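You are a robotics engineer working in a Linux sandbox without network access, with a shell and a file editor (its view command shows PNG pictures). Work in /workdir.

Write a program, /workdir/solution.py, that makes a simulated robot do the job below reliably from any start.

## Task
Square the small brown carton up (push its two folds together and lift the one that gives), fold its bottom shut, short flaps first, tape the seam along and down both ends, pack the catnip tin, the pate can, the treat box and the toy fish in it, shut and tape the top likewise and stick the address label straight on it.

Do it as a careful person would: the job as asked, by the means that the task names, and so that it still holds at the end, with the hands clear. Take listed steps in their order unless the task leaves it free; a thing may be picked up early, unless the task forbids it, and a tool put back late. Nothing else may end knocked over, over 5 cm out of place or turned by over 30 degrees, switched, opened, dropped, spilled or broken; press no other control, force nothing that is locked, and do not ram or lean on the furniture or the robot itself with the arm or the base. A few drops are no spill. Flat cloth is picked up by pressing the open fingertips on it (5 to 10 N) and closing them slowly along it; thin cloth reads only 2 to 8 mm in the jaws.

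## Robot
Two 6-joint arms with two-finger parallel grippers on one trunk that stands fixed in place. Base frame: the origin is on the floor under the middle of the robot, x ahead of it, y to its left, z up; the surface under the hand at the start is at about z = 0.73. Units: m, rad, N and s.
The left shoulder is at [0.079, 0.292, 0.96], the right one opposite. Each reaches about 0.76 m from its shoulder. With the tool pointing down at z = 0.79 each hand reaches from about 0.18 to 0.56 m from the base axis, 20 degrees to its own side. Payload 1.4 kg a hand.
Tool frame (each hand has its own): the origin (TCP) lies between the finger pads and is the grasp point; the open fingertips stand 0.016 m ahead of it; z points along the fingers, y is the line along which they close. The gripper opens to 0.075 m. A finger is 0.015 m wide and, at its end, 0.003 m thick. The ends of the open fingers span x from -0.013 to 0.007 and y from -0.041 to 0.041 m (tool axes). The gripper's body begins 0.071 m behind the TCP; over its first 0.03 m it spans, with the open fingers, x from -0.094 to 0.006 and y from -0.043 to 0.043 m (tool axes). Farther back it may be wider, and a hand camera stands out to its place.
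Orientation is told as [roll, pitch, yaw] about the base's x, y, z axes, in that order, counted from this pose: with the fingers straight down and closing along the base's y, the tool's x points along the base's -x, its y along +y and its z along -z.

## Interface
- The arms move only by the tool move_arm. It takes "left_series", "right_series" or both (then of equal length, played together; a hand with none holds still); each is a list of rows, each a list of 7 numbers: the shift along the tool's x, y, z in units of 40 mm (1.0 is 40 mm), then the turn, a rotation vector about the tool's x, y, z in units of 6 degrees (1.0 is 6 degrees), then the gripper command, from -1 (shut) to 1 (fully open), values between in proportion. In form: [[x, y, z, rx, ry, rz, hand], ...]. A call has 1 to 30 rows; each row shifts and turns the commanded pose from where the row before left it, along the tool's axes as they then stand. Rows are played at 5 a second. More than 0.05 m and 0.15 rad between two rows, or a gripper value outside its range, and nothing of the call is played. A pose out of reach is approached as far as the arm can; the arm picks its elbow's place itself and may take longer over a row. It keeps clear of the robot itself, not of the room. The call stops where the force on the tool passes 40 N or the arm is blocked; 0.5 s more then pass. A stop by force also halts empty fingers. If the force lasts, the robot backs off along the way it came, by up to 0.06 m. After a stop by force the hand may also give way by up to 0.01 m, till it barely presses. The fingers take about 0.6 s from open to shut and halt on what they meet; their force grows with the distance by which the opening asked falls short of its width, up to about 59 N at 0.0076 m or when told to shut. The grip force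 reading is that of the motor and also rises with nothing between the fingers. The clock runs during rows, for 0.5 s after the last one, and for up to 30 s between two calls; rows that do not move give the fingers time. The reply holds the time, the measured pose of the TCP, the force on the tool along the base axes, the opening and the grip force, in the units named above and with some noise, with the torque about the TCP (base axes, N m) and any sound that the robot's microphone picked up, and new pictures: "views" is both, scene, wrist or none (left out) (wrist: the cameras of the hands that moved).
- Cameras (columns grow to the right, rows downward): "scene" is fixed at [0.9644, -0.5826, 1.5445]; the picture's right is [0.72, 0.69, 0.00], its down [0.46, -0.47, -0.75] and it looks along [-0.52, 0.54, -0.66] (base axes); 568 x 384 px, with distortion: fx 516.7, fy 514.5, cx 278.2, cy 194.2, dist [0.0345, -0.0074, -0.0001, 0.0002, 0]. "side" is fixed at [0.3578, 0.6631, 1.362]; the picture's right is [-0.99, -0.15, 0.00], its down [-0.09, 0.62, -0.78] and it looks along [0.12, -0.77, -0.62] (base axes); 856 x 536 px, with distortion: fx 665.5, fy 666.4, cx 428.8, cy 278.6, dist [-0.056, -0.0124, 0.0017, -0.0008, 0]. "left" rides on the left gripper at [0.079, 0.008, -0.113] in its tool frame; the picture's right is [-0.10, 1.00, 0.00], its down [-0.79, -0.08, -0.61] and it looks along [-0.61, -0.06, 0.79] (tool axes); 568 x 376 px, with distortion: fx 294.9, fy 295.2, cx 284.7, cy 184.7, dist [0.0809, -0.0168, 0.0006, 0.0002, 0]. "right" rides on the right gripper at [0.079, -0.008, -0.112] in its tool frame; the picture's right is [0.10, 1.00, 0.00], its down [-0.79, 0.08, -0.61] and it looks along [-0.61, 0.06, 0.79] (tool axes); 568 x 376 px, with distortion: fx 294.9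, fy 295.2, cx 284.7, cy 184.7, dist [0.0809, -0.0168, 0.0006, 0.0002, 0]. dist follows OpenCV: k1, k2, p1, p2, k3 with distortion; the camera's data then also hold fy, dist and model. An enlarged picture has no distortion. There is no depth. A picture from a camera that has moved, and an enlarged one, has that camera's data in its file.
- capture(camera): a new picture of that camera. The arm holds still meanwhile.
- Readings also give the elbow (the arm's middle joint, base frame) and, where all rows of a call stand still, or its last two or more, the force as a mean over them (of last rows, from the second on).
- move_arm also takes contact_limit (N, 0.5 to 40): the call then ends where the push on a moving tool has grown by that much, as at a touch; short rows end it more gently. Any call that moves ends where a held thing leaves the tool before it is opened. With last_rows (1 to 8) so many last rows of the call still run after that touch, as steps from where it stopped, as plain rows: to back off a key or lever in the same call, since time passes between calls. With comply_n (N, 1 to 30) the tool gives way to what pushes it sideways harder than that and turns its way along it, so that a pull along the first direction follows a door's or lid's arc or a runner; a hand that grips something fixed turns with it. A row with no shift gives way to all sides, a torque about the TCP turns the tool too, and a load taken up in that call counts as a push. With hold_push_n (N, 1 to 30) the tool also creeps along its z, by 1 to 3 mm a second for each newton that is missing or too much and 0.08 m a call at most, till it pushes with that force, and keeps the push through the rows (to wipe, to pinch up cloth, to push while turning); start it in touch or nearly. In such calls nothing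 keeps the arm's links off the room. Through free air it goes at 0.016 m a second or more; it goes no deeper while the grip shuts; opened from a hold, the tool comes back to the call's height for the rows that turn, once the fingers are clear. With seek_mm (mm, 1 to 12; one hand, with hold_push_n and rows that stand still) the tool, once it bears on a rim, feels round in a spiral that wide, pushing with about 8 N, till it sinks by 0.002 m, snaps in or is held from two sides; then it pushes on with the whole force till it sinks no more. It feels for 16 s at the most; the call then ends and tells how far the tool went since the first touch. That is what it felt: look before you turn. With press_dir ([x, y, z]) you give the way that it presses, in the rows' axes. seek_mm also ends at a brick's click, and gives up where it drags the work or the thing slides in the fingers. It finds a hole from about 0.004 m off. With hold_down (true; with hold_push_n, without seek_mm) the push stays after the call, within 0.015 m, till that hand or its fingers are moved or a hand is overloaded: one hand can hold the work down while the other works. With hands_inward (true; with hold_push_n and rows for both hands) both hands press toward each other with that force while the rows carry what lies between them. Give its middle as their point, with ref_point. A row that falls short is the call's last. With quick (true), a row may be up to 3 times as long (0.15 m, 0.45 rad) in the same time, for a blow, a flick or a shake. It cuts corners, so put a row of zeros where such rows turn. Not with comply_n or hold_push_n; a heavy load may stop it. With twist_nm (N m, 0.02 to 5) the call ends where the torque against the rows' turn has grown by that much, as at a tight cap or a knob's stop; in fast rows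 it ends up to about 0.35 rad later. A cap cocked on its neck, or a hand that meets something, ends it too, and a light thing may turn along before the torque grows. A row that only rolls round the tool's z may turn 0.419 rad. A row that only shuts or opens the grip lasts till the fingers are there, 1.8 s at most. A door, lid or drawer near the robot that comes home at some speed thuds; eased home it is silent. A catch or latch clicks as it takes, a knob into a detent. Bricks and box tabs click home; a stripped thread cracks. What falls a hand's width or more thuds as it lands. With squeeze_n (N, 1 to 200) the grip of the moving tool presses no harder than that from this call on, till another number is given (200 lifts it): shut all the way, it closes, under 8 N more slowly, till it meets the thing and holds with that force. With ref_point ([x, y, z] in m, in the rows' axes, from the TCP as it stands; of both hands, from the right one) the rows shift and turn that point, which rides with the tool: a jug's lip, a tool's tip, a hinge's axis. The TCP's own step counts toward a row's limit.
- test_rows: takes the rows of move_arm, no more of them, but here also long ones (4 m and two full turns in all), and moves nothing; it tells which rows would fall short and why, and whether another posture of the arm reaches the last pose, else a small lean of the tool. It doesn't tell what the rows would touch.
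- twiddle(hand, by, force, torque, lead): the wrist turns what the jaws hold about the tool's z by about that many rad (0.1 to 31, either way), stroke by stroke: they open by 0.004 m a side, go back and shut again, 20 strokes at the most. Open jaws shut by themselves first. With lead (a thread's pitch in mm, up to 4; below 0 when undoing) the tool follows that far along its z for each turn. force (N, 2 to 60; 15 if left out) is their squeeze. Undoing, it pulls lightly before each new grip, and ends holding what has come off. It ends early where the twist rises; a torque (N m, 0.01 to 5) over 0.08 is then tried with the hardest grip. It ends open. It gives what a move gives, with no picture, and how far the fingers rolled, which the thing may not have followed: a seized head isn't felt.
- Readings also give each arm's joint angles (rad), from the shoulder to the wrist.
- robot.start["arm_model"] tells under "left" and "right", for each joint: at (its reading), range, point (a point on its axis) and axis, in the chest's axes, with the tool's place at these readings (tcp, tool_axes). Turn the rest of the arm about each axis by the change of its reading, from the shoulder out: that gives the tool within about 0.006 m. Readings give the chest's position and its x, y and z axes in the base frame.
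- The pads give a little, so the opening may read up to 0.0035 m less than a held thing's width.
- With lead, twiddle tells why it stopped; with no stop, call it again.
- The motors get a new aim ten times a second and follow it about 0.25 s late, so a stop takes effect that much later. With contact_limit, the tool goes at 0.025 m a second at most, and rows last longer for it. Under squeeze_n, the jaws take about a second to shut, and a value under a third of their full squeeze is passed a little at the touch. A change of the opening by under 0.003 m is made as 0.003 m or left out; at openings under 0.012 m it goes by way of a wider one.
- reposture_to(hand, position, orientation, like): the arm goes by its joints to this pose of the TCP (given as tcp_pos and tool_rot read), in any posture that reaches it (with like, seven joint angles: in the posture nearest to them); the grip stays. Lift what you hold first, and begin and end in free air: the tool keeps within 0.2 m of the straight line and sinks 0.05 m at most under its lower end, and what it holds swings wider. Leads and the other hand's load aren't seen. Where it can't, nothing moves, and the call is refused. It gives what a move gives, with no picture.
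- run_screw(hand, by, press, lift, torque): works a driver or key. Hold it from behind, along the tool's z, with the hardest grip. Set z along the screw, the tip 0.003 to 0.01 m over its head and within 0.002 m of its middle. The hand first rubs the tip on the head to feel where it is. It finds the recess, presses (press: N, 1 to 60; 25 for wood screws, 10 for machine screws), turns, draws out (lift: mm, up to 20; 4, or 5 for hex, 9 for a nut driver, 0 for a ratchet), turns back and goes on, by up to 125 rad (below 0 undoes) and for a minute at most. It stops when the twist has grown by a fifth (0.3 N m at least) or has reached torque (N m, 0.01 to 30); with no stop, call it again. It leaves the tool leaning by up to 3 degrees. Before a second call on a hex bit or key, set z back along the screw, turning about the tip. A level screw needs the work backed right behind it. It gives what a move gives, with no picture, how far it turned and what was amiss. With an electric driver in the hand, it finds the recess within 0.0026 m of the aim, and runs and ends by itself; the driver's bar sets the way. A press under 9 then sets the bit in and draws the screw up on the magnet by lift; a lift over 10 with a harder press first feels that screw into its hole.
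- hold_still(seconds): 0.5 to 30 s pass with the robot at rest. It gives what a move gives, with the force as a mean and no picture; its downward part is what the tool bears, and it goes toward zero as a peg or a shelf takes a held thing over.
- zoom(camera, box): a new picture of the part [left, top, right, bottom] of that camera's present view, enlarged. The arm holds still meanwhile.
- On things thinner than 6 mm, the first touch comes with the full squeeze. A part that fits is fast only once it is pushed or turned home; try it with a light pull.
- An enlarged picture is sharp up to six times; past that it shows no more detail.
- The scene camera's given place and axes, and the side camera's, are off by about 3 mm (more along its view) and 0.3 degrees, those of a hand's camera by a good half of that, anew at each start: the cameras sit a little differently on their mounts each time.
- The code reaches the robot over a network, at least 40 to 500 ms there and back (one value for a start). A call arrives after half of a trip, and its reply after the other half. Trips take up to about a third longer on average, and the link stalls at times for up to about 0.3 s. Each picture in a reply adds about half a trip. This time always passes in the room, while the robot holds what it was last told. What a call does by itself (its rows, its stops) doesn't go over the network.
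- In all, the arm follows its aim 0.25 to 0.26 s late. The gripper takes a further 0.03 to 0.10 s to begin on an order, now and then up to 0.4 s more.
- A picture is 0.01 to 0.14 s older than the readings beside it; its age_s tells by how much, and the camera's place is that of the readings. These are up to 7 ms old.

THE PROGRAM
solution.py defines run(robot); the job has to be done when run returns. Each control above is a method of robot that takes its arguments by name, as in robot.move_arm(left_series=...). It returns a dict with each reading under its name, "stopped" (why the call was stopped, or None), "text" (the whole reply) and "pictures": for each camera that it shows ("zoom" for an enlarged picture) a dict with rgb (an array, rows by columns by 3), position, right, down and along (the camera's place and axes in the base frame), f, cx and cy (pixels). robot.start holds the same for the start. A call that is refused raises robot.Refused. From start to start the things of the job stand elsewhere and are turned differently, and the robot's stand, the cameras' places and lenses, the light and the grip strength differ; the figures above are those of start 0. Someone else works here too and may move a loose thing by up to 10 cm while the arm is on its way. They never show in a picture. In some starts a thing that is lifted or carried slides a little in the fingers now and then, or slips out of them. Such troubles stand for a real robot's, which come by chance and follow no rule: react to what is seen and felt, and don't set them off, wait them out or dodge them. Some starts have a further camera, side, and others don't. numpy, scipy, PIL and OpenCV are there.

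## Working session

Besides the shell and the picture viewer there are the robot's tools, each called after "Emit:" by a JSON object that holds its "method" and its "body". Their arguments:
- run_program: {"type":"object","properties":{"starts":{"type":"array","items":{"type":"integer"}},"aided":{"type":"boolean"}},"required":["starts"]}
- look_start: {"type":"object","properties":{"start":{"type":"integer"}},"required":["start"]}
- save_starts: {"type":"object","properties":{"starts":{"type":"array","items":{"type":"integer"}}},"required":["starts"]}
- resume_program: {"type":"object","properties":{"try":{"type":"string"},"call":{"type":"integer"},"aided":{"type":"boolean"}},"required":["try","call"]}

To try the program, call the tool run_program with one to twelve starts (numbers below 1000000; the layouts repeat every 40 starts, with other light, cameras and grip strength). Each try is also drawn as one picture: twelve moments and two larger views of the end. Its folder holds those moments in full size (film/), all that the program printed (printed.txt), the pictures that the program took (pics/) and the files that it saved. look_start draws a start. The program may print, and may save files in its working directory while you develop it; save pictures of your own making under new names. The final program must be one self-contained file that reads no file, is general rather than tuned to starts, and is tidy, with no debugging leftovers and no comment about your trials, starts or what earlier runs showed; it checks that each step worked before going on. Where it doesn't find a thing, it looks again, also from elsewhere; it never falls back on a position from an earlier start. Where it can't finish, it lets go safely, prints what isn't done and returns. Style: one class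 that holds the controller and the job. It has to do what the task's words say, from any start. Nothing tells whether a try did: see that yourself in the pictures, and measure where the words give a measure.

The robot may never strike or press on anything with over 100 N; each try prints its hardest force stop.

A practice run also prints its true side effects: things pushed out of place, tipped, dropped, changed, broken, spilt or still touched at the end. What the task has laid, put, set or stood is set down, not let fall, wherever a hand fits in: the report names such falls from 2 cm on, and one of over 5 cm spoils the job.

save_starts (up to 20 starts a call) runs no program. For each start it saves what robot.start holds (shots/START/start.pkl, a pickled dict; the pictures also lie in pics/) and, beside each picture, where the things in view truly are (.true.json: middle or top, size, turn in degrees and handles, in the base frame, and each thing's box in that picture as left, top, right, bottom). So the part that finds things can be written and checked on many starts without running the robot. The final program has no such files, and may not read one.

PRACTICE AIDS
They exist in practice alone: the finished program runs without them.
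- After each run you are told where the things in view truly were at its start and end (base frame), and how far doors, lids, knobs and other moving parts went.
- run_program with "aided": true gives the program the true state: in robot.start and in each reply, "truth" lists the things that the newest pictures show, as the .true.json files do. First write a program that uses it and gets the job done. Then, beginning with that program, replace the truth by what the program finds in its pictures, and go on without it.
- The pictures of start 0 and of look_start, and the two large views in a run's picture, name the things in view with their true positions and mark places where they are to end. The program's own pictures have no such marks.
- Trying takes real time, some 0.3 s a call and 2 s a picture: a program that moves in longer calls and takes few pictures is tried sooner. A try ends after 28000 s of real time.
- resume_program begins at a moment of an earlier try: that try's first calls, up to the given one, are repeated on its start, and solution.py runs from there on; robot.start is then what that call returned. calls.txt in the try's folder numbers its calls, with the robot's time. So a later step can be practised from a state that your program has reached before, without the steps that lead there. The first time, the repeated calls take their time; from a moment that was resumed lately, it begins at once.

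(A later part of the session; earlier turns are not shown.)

View /workdir/pics/m.png

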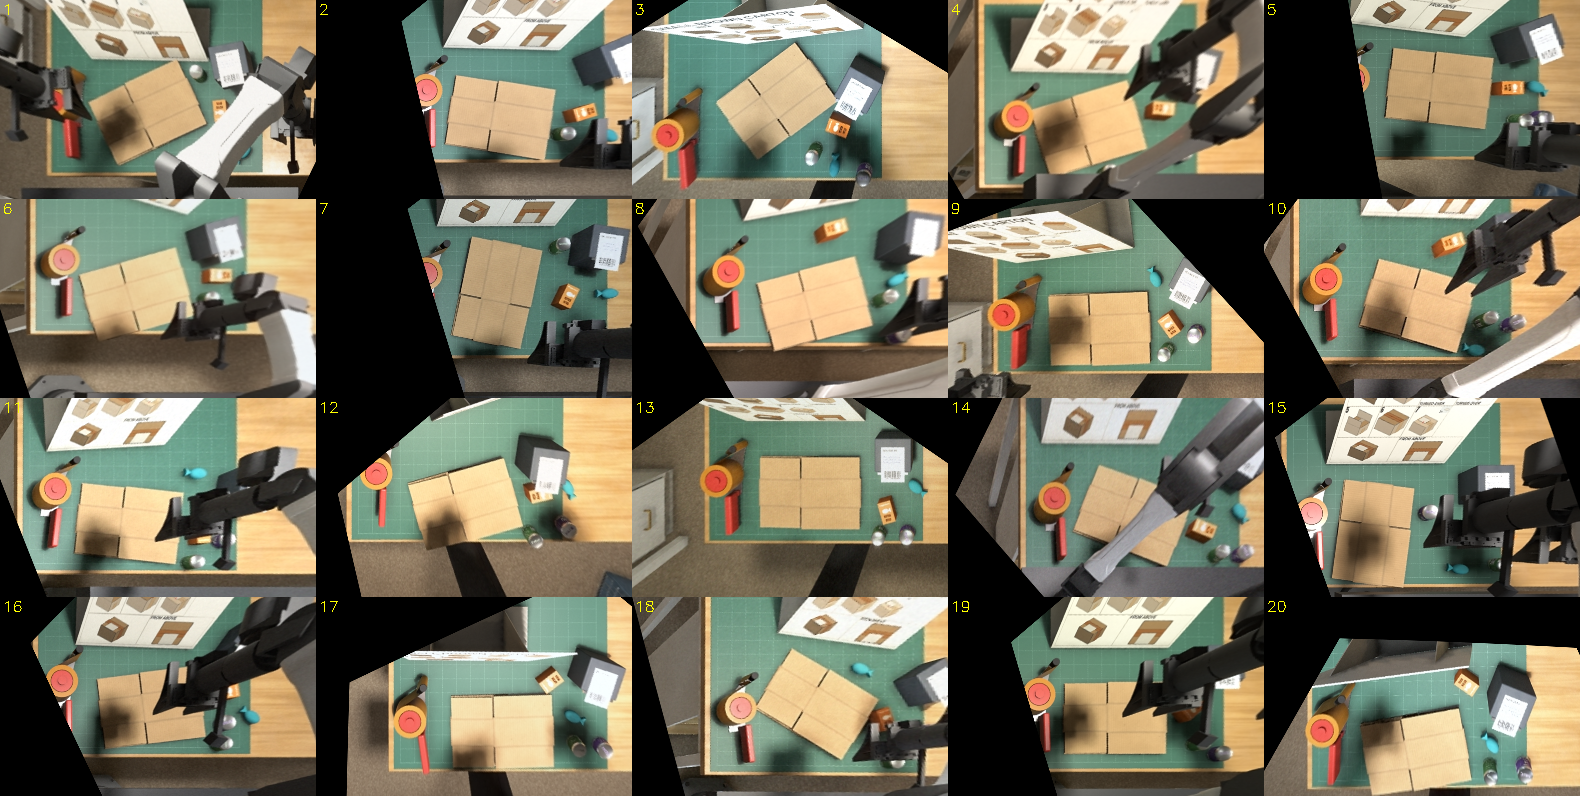

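```bash
cd /workdir && ls && wc -l src/*.py dev/*.py
```

```text
build.py
dev
geo.py
grid.py
kin.py
last.sh
lib.py
mock.py
mont.py
pics
runs
shots
show.sh
solution.py
src
start0
tab.py
   37 src/00_head.py
  189 src/10_geometry.py
  102 src/20_pictures.py
  177 src/50_control.py
   19 dev/a1.py
   18 dev/a2.py
   24 dev/a3.py
   26 dev/a4.py
   32 dev/a5.py
   29 dev/a6.py
   24 dev/a7.py
   11 dev/a8.py
    6 dev/a9.py
   43 dev/design.py
   72 dev/devlib.py
   37 dev/e1.py
   47 dev/e1b.py
   38 dev/e2.py
   23 dev/e3.py
   24 dev/e4.py
   35 dev/e5.py
   23 dev/e6.py
   22 dev/e7.py
   13 dev/e8.py
   19 dev/search1.py
   14 dev/search2.py
   31 dev/steps.py
   15 dev/t1.py
 1150 total
```

```bash
cd /workdir && cat src/00_head.py src/10_geometry.py src/20_pictures.py
```

```text
"""Erect, tape, pack, close and label a small carton with two soft arms.

All places are in a frame fixed to the grid of the cutting mat; it is square to the base frame and
within a few millimetres of it. The grid also calibrates the arms and the cameras.
"""
import cv2
import numpy as np
from scipy.optimize import least_squares, nnls
from scipy.spatial.transform import Rotation

LEFT, RIGHT = HANDS = ("left", "right")
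SIGN = {LEFT: 1.0, RIGHT: -1.0}
X, Y, Z = np.eye(3)
DOWN = np.diag([-1.0, 1.0, -1.0])

# Arm. The joints are azimuth, shoulder, elbow, wrist pitch, wrist yaw and roll.
UPPER_ARM, FOREARM, FOREARM_BEND, WRIST = 0.264, 0.25224, 0.24017, 0.074
WRIST_TO_TCP = np.array([0.0439, 0.0, 0.1663])
JOINT_LOW = np.array([-2.5, -1.53, 0.30, -1.53, -1.53, -2.05])
JOINT_HIGH = np.array([2.5, 2.05, 3.05, 1.53, 1.53, 2.05])
STIFFNESS = np.array([80.0, 80.0, 80.0, 10.0, 10.0, 10.0])
FRICTION = np.array([0.0058, 0.005, 0.0025, 0.0095, 0.012, 0.011])  # rad of lag with no load
FRICTION_PER_NM = np.array([0.002, 0.0019, 0.0023, 0.006, 0.005, 0.005])
SAG = np.array([0.0, -0.0006, 0.0, -0.003, -0.0045, 0.0])
BACKLASH = np.array([0.0031, 0.0015, 0.0012, 0.0013, 0.0008, 0.0012])
FLEX = np.array([0.0007, 0.0007, 0.0006, 0.008, 0.01, 0.01])
TWIST_LIMIT = 0.15  # the readings follow the arm's base error only up to this change of a joint
TIP, FULL_OPENING = 0.016, 0.075
SURVEY = np.array([  # postures of the left arm for looking over the bench; the right arm mirrors them
    (-0.5, 0.7, 1.0, 1.4, 0.3, -0.4), (-0.3, 0.9, 0.6, 1.3, -0.5, -0.4), (-0.1, 0.0, 2.3, 0.3, -0.5, 0.5),
    (-0.2, -0.1, 2.4, 0.2, -0.2, 0.3), (-0.1, 0.5, 1.8, 0.1, -0.7, -0.8), (-0.1, 0.7, 1.4, 1.3, -1.1, -1.6),
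    (0.3, 0.7, 1.5, 1.3, -1.0, -1.3), (0.2, 0.7, 1.3, 1.4, -0.4, -1.4), (-0.5, 0.9, 0.9, 1.4, 0.5, 1.5),
    (-0.4, 0.8, 0.9, 1.3, 0.2, 1.8), (-0.7, 0.2, 2.2, 0.6, 0.8, 1.6), (-0.7, 0.0, 2.5, 0.0, 0.5, 1.8)])

# Bench.
MAT, GRID = 0.732, 0.05
WORK_CENTRE = np.array([0.45, 0.0, 0.85])


class Trouble(Exception):
    """A step of the job could not be done."""


# ---------------------------------------------------------------- geometry

def vec(*values):
    return np.array(values, float)


def unit(v):
    return np.asarray(v, float) / np.linalg.norm(v)


def heading(angle):
    return vec(np.cos(angle), np.sin(angle), 0)


def wrap(angle, period=2 * np.pi):
    return (angle + period / 2) % period - period / 2


def rot(v):
    return cv2.Rodrigues(np.asarray(v, float))[0]


def rotvec(R):
    return Rotation.from_matrix(R).as_rotvec()


def pose(p=(0, 0, 0), R=np.eye(3)):
    T = np.eye(4)
    T[:3, :3], T[:3, 3] = R, p
    return T


def inverse(T):
    return pose(-T[:3, :3].T @ T[:3, 3], T[:3, :3].T)


def apply(T, points):
    return np.asarray(points, float) @ T[:3, :3].T + T[:3, 3]


def shifted(T, by):
    return pose(T[:3, 3] + by, T[:3, :3])


def blend(A, B, t):
    turn = rotvec(A[:3, :3].T @ B[:3, :3])
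    return pose(A[:3, 3] + t * (B - A)[:3, 3], A[:3, :3] @ rot(t * turn))


def apart(A, B):
    """Distance and angle between two poses."""
    cosine = (np.trace(A[:3, :3].T @ B[:3, :3]) - 1) / 2
    return np.linalg.norm((A - B)[:3, 3]), np.arccos(np.clip(cosine, -1, 1))


def tool(tip, along, closing):
    """Tool pose with the fingertips at `tip`, the fingers `along` and the jaws `closing`."""
    z = unit(along)
    x = unit(np.cross(closing, z))
    return pose(tip - TIP * z, np.stack([x, np.cross(z, x), z], 1))


# ---------------------------------------------------------------- kinematics

def chain(hand, q):
    """Tool pose, and a point on each joint's axis with that axis."""
    out, across = heading(q[0]), heading(q[0] + np.pi / 2)

    def link(angle):
        return out * np.sin(angle) + Z * np.cos(angle)

    base = vec(0.06, 0.3 * SIGN[hand], 0.96)
    shoulder = base + 0.02 * out
    elbow = shoulder + UPPER_ARM * link(q[1])
    wrist = elbow + FOREARM * link(q[1] + q[2] - FOREARM_BEND)
    ahead, hinge = link(q[1:4].sum()), link(q[1:4].sum() - np.pi / 2)
    centre = wrist + WRIST * ahead
    z = ahead * np.cos(q[4]) + across * np.sin(q[4])
    side = across * np.cos(q[4]) - ahead * np.sin(q[4])
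    c, s = np.cos(q[5]), np.sin(q[5])
    R = np.stack([side * s - hinge * c, side * c + hinge * s, z], 1)
    return (pose(centre + R @ WRIST_TO_TCP, R),
            np.array([base, shoulder, elbow, wrist, centre, centre]),
            np.array([Z, across, across, across, hinge, z]))


def joints_for(hand, T):
    """Joint angles for a tool pose; they lie outside their ranges where it is out of reach."""
    R = T[:3, :3]
    centre = T[:3, 3] - R @ WRIST_TO_TCP - vec(0.06, 0.3 * SIGN[hand], 0.96)
    azimuth = np.arctan2(centre[1], centre[0])
    out, across = heading(azimuth), heading(azimuth + np.pi / 2)
    pitch = np.arctan2(R[:, 2] @ out, R[2, 2]) % (2 * np.pi)
    hinge = Z * np.sin(pitch) - out * np.cos(pitch)
    r, h = centre @ out - 0.02 - WRIST * np.sin(pitch), centre[2] - WRIST * np.cos(pitch)
    c = (r * r + h * h - UPPER_ARM ** 2 - FOREARM ** 2) / (2 * UPPER_ARM * FOREARM)
    bend = np.arccos(max(c, -1)) if c < 1 else -np.sqrt(2 * (c - 1))
    shoulder = np.arctan2(r, h) - np.arctan2(FOREARM * np.sin(bend), UPPER_ARM + FOREARM * np.cos(bend))
    elbow = bend + FOREARM_BEND
    return vec(azimuth, shoulder, elbow, pitch - shoulder - elbow,
               np.arcsin(np.clip(R[:, 2] @ across, -1, 1)), np.arctan2(R[:, 1] @ hinge, -R[:, 0] @ hinge))


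def joint_margin(q):
    return np.min(np.minimum(q - JOINT_LOW, JOINT_HIGH - q))


def jacobian(hand, q, point=(0, 0, 0)):
    """Motion of a point of the tool, and the tool's turn, for each joint."""
    T, points, axes = chain(hand, q)
    return np.vstack([np.cross(axes, apply(T, point) - points).T, axes.T])


def own_weight(hand, q):
    """Torque of the arm's own weight on each joint."""
    _, p, axes = chain(hand, q)
    centres = np.array([p[0], (p[1] + p[2]) / 2, (p[2] + p[3]) / 2, (p[3] + p[4]) / 2 + 0.03 * axes[4],
                        p[4], p[4] + 0.08 * axes[5]])
    weights = 9.81 * np.triu(np.tile([0, 1.3, 0.95, 0.45, 0.4, 0.65], (6, 1)))
    moments = weights @ centres - weights.sum(1)[:, None] * p
    return axes[:, 1] * moments[:, 0] - axes[:, 0] * moments[:, 1]


def base_error(hand, q, twist):
    """The shift and turn of the whole arm that its readings leave out in this posture."""
    speed = np.r_[twist[:3] + np.cross(twist[3:], chain(hand, q)[0][:3, 3] - WORK_CENTRE), twist[3:]]
    J = jacobian(hand, q)
    change = abs(J.T @ np.linalg.solve(J @ J.T + 1e-6 * np.eye(6), speed)).max()
    part = twist * TWIST_LIMIT / max(change, TWIST_LIMIT)
    return pose(WORK_CENTRE + part[:3], rot(part[3:])) @ pose(-WORK_CENTRE)


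def link_errors(hand, q, errors):
    return errors[:6] + FLEX * (1 + errors[15]) * own_weight(hand, q)


def true_pose(hand, q, errors):
    """Tool pose at joint readings q. The errors are joint offsets, base twist, shift and extra flex."""
    return pose(errors[12:15]) @ base_error(hand, q, errors[6:12]) @ chain(hand, q + link_errors(hand, q, errors))[0]


def true_joints(hand, T, errors):
    """Joint readings at which the tool truly has this pose."""
    T = shifted(T, -errors[12:15])
    q = joints_for(hand, shifted(T, -errors[6:9])) - errors[:6]
    for _ in range(3):
        q = joints_for(hand, inverse(base_error(hand, q, errors[6:12])) @ T) - link_errors(hand, q, errors)
    return q


def fit_arm(hand, sights, mount, grid_shift):
    """An arm's errors and its camera's mount, from joint readings with camera poses on the grid."""
    spread = np.r_[0.01, 0.015, 0.015, 0.07, 0.07, 0.07, [0.02] * 3, [0.012] * 3, 0.006, 0.006, 0.003, 0.3,
                   [0.0017] * 3, [0.003] * 3]
    usual = np.r_[np.zeros(12), grid_shift, np.zeros(7)]
    floor = np.diag([0.0025] * 3 + [0.0006] * 3) ** 2
    weights = [np.linalg.inv(np.linalg.cholesky(np.linalg.inv(information) + floor)) for _, _, information in sights]

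    def mounted(x):
        return pose(x[16:19]) @ mount @ pose(R=rot(x[19:]))

    def misfit(x, rough):
        rows = []
        for (q, camera, _), weight in zip(sights, weights):
            T = true_pose(hand, q, x)
            model = T @ mounted(x)
            turn, slip = rotvec(camera[:3, :3] @ model[:3, :3].T), (camera - model)[:3, 3]
            if rough:
                unread = (T - chain(hand, q)[0])[:3, 3] - grid_shift
                rows.append(np.r_[turn / 0.005, unread[:2] / 0.012, slip[2] / 0.002])
            else:
                rows.append(weight @ np.r_[turn, wrap(slip[:2], GRID), slip[2]])
        return np.r_[np.ravel(rows), (x - usual) / spread]

    x = usual
    for rough, loss in ((True, "soft_l1"), (False, "soft_l1"), (False, "cauchy")):
        x = least_squares(misfit, x, args=(rough,), loss=loss, f_scale=2, x_scale=spread, max_nfev=30).x
    return x[:16], mounted(x)


def read_pose(reply, hand):
    turn = Rotation.from_euler("xyz", reply[hand + "_tool_rot"]).as_matrix()
    return pose(reply[hand + "_tcp_pos"], turn @ DOWN)


# ---------------------------------------------------------------- pictures

def stated_pose(picture):
    axes = np.stack([picture["right"], picture["down"], picture["along"]], 1)
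    return pose(picture["position"], Rotation.from_matrix(axes).as_matrix())


def rays(picture, pixels):
    """Rays through pixels, in the camera's axes."""
    lens = np.array([[picture["f"], 0, picture["cx"]], [0, picture.get("fy", picture["f"]), picture["cy"]],
                     [0, 0, 1]])
    xy = cv2.undistortPoints(np.asarray(pixels, float).reshape(-1, 1, 2), lens,
                             np.asarray(picture.get("dist", np.zeros(5)), float)).reshape(-1, 2)
    return np.c_[xy, np.ones(len(xy))]


def project(picture, points):
    """Pixels of points; those behind or far beside the camera fall outside the picture."""
    p = apply(inverse(picture["pose"]), points)
    depth = np.maximum(p[..., 2], 1e-4)
    x, y = p[..., 0] / depth, p[..., 1] / depth
    k1, k2, p1, p2 = picture.get("dist", np.zeros(5))[:4]
    x, y = np.clip(x, -4, 4), np.clip(y, -4, 4)
    r2 = np.minimum(x * x + y * y, 2.0)
    gain = 1 + k1 * r2 + k2 * r2 * r2
    u = x * gain + 2 * p1 * x * y + p2 * (r2 + 2 * x * x)
    v = y * gain + 2 * p2 * x * y + p1 * (r2 + 2 * y * y)
    return np.stack([picture["f"] * u + picture["cx"], picture.get("fy", picture["f"]) * v + picture["cy"]], -1)


def mat_mask(rgb):
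    hue, sat, val = cv2.split(cv2.cvtColor(cv2.GaussianBlur(rgb, (0, 0), 1.2), cv2.COLOR_RGB2HSV))
    return ((hue > 52) & (hue < 90) & (sat > 30) & (sat < 190) & (val > 25)).astype(np.uint8)


def grid_ridges(picture):
    """Rays to points on the mat's lines, and the normal of the plane through each bit of line."""
    mask = cv2.morphologyEx(mat_mask(picture["rgb"]), cv2.MORPH_CLOSE, np.ones((3, 3)))
    mask = cv2.erode(mask, np.ones((9, 9)), borderValue=0) > 0
    if mask.sum() < 500:
        return None
    grey = cv2.GaussianBlur(np.log(picture["rgb"].astype(np.float32).sum(2) + 20), (0, 0), 1.3)
    gx, gy = (cv2.Sobel(grey, cv2.CV_32F, *order) / 8 for order in ((1, 0), (0, 1)))
    xx, yy, xy = (cv2.Sobel(grey, cv2.CV_32F, *order) / 4 for order in ((2, 0), (0, 2), (1, 1)))
    a, b, c = (cv2.GaussianBlur(term * mask, (0, 0), 3.5)
               for term in (xx * xx + xy * xy, xy * (xx + yy), yy * yy + xy * xy))
    angle = np.arctan2(2 * b, a - c) / 2
    nx, ny = np.cos(angle), np.sin(angle)
    curve = xx * nx * nx + 2 * xy * nx * ny + yy * ny * ny
    step = -(gx * nx + gy * ny) / np.minimum(curve, -1e-6)
    noise = np.median(np.abs(xx + yy - curve)[mask])
    on = mask & (curve < -max(4 * noise, 0.002)) & (abs(step) < 0.55) & (np.hypot(2 * b, a - c) > (a + c) / 2)
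    if on.sum() < 150:
        return None
    pixels = np.argwhere(on)[:, ::-1] + np.c_[nx[on], ny[on]] * step[on][:, None]
    to_points = rays(picture, pixels)
    normals = np.cross(to_points, rays(picture, pixels + np.c_[-ny[on], nx[on]]))
    return to_points, normals / np.linalg.norm(normals, axis=1)[:, None]


def pose_on_grid(picture, guess, pivot):
    """Camera pose that puts the mat's lines on multiples of GRID, and its information matrix.

    The guess may be turned some degrees about `pivot`; the nearest grid cell is taken.
    """
    ridges = grid_ridges(picture)
    if ridges is None:
        return None
    to_points, normals = ridges
    R, each = guess[:3, :3], np.arange(len(normals))
    for scale in (0.15, 0.1, 0.07, 0.05, 0.04, 0.03, 0.03):
        n = normals @ R.T
        runs = np.argmin(abs(n[:, :2]), 1)
        error, slope = n[each, runs], np.cross(n, np.eye(3)[runs])
        weight = (abs(n[each, 1 - runs]) > 0.3) / (1 + (error / scale) ** 2) ** 2
        R = rot(np.linalg.solve(slope.T @ (slope * weight[:, None]) + np.eye(3) / 2, -slope.T @ (weight * error))) @ R
    steep = -(to_points @ R.T)[:, 2] / np.linalg.norm(to_points, axis=1)
    keep = (abs(error) < 0.12) & (steep > 0.35)
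    to_points, axis, steep, each = to_points[keep], 1 - runs[keep], steep[keep], np.arange(keep.sum())
    if min((axis == 0).sum(), (axis == 1).sum()) < 50:
        return None
    eye = pivot + R @ guess[:3, :3].T @ (guess[:3, 3] - pivot)
    d = to_points @ R.T
    heights = eye[2] - MAT + np.arange(-0.03, 0.03, 0.001)
    waves = np.exp(2j * np.pi / GRID * (eye[axis] - heights[:, None] * d[each, axis] / d[:, 2])) * steep ** 2
    phases = np.array([waves[:, axis == a].sum(1) for a in (0, 1)])
    best = np.argmax(abs(phases).sum(0))
    eye = np.r_[eye[:2] - np.angle(phases[:, best]) * GRID / (2 * np.pi), MAT + heights[best]]
    for scale in (6, 4, 3, 2, 1.5, 1, 0.7, 0.7, 0.7):
        d, height = to_points @ R.T, eye[2] - MAT
        aside = np.round((eye[axis] - height * d[each, axis] / d[:, 2]) / GRID) * GRID - eye[axis]
        n = (np.eye(3)[axis] * height + np.outer(aside, Z)) / np.hypot(height, aside)[:, None]
        gain = picture["f"] / np.linalg.norm((n @ R)[:, :2], axis=1)
        error = (n * d).sum(1) * gain
        slope = np.c_[np.cross(d, n), -n * d[:, 2:] / height] * gain[:, None]
        weight = 1 / (1 + (error / scale) ** 2) ** 2
        information = slope.T @ (slope * weight[:, None]) + np.eye(6)
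        step = np.linalg.solve(information, -slope.T @ (weight * error))
        R, eye = rot(step[:3]) @ R, eye + step[3:]
    return (pose(eye, R), information) if np.mean(abs(error) < 1) > 0.75 else None
```

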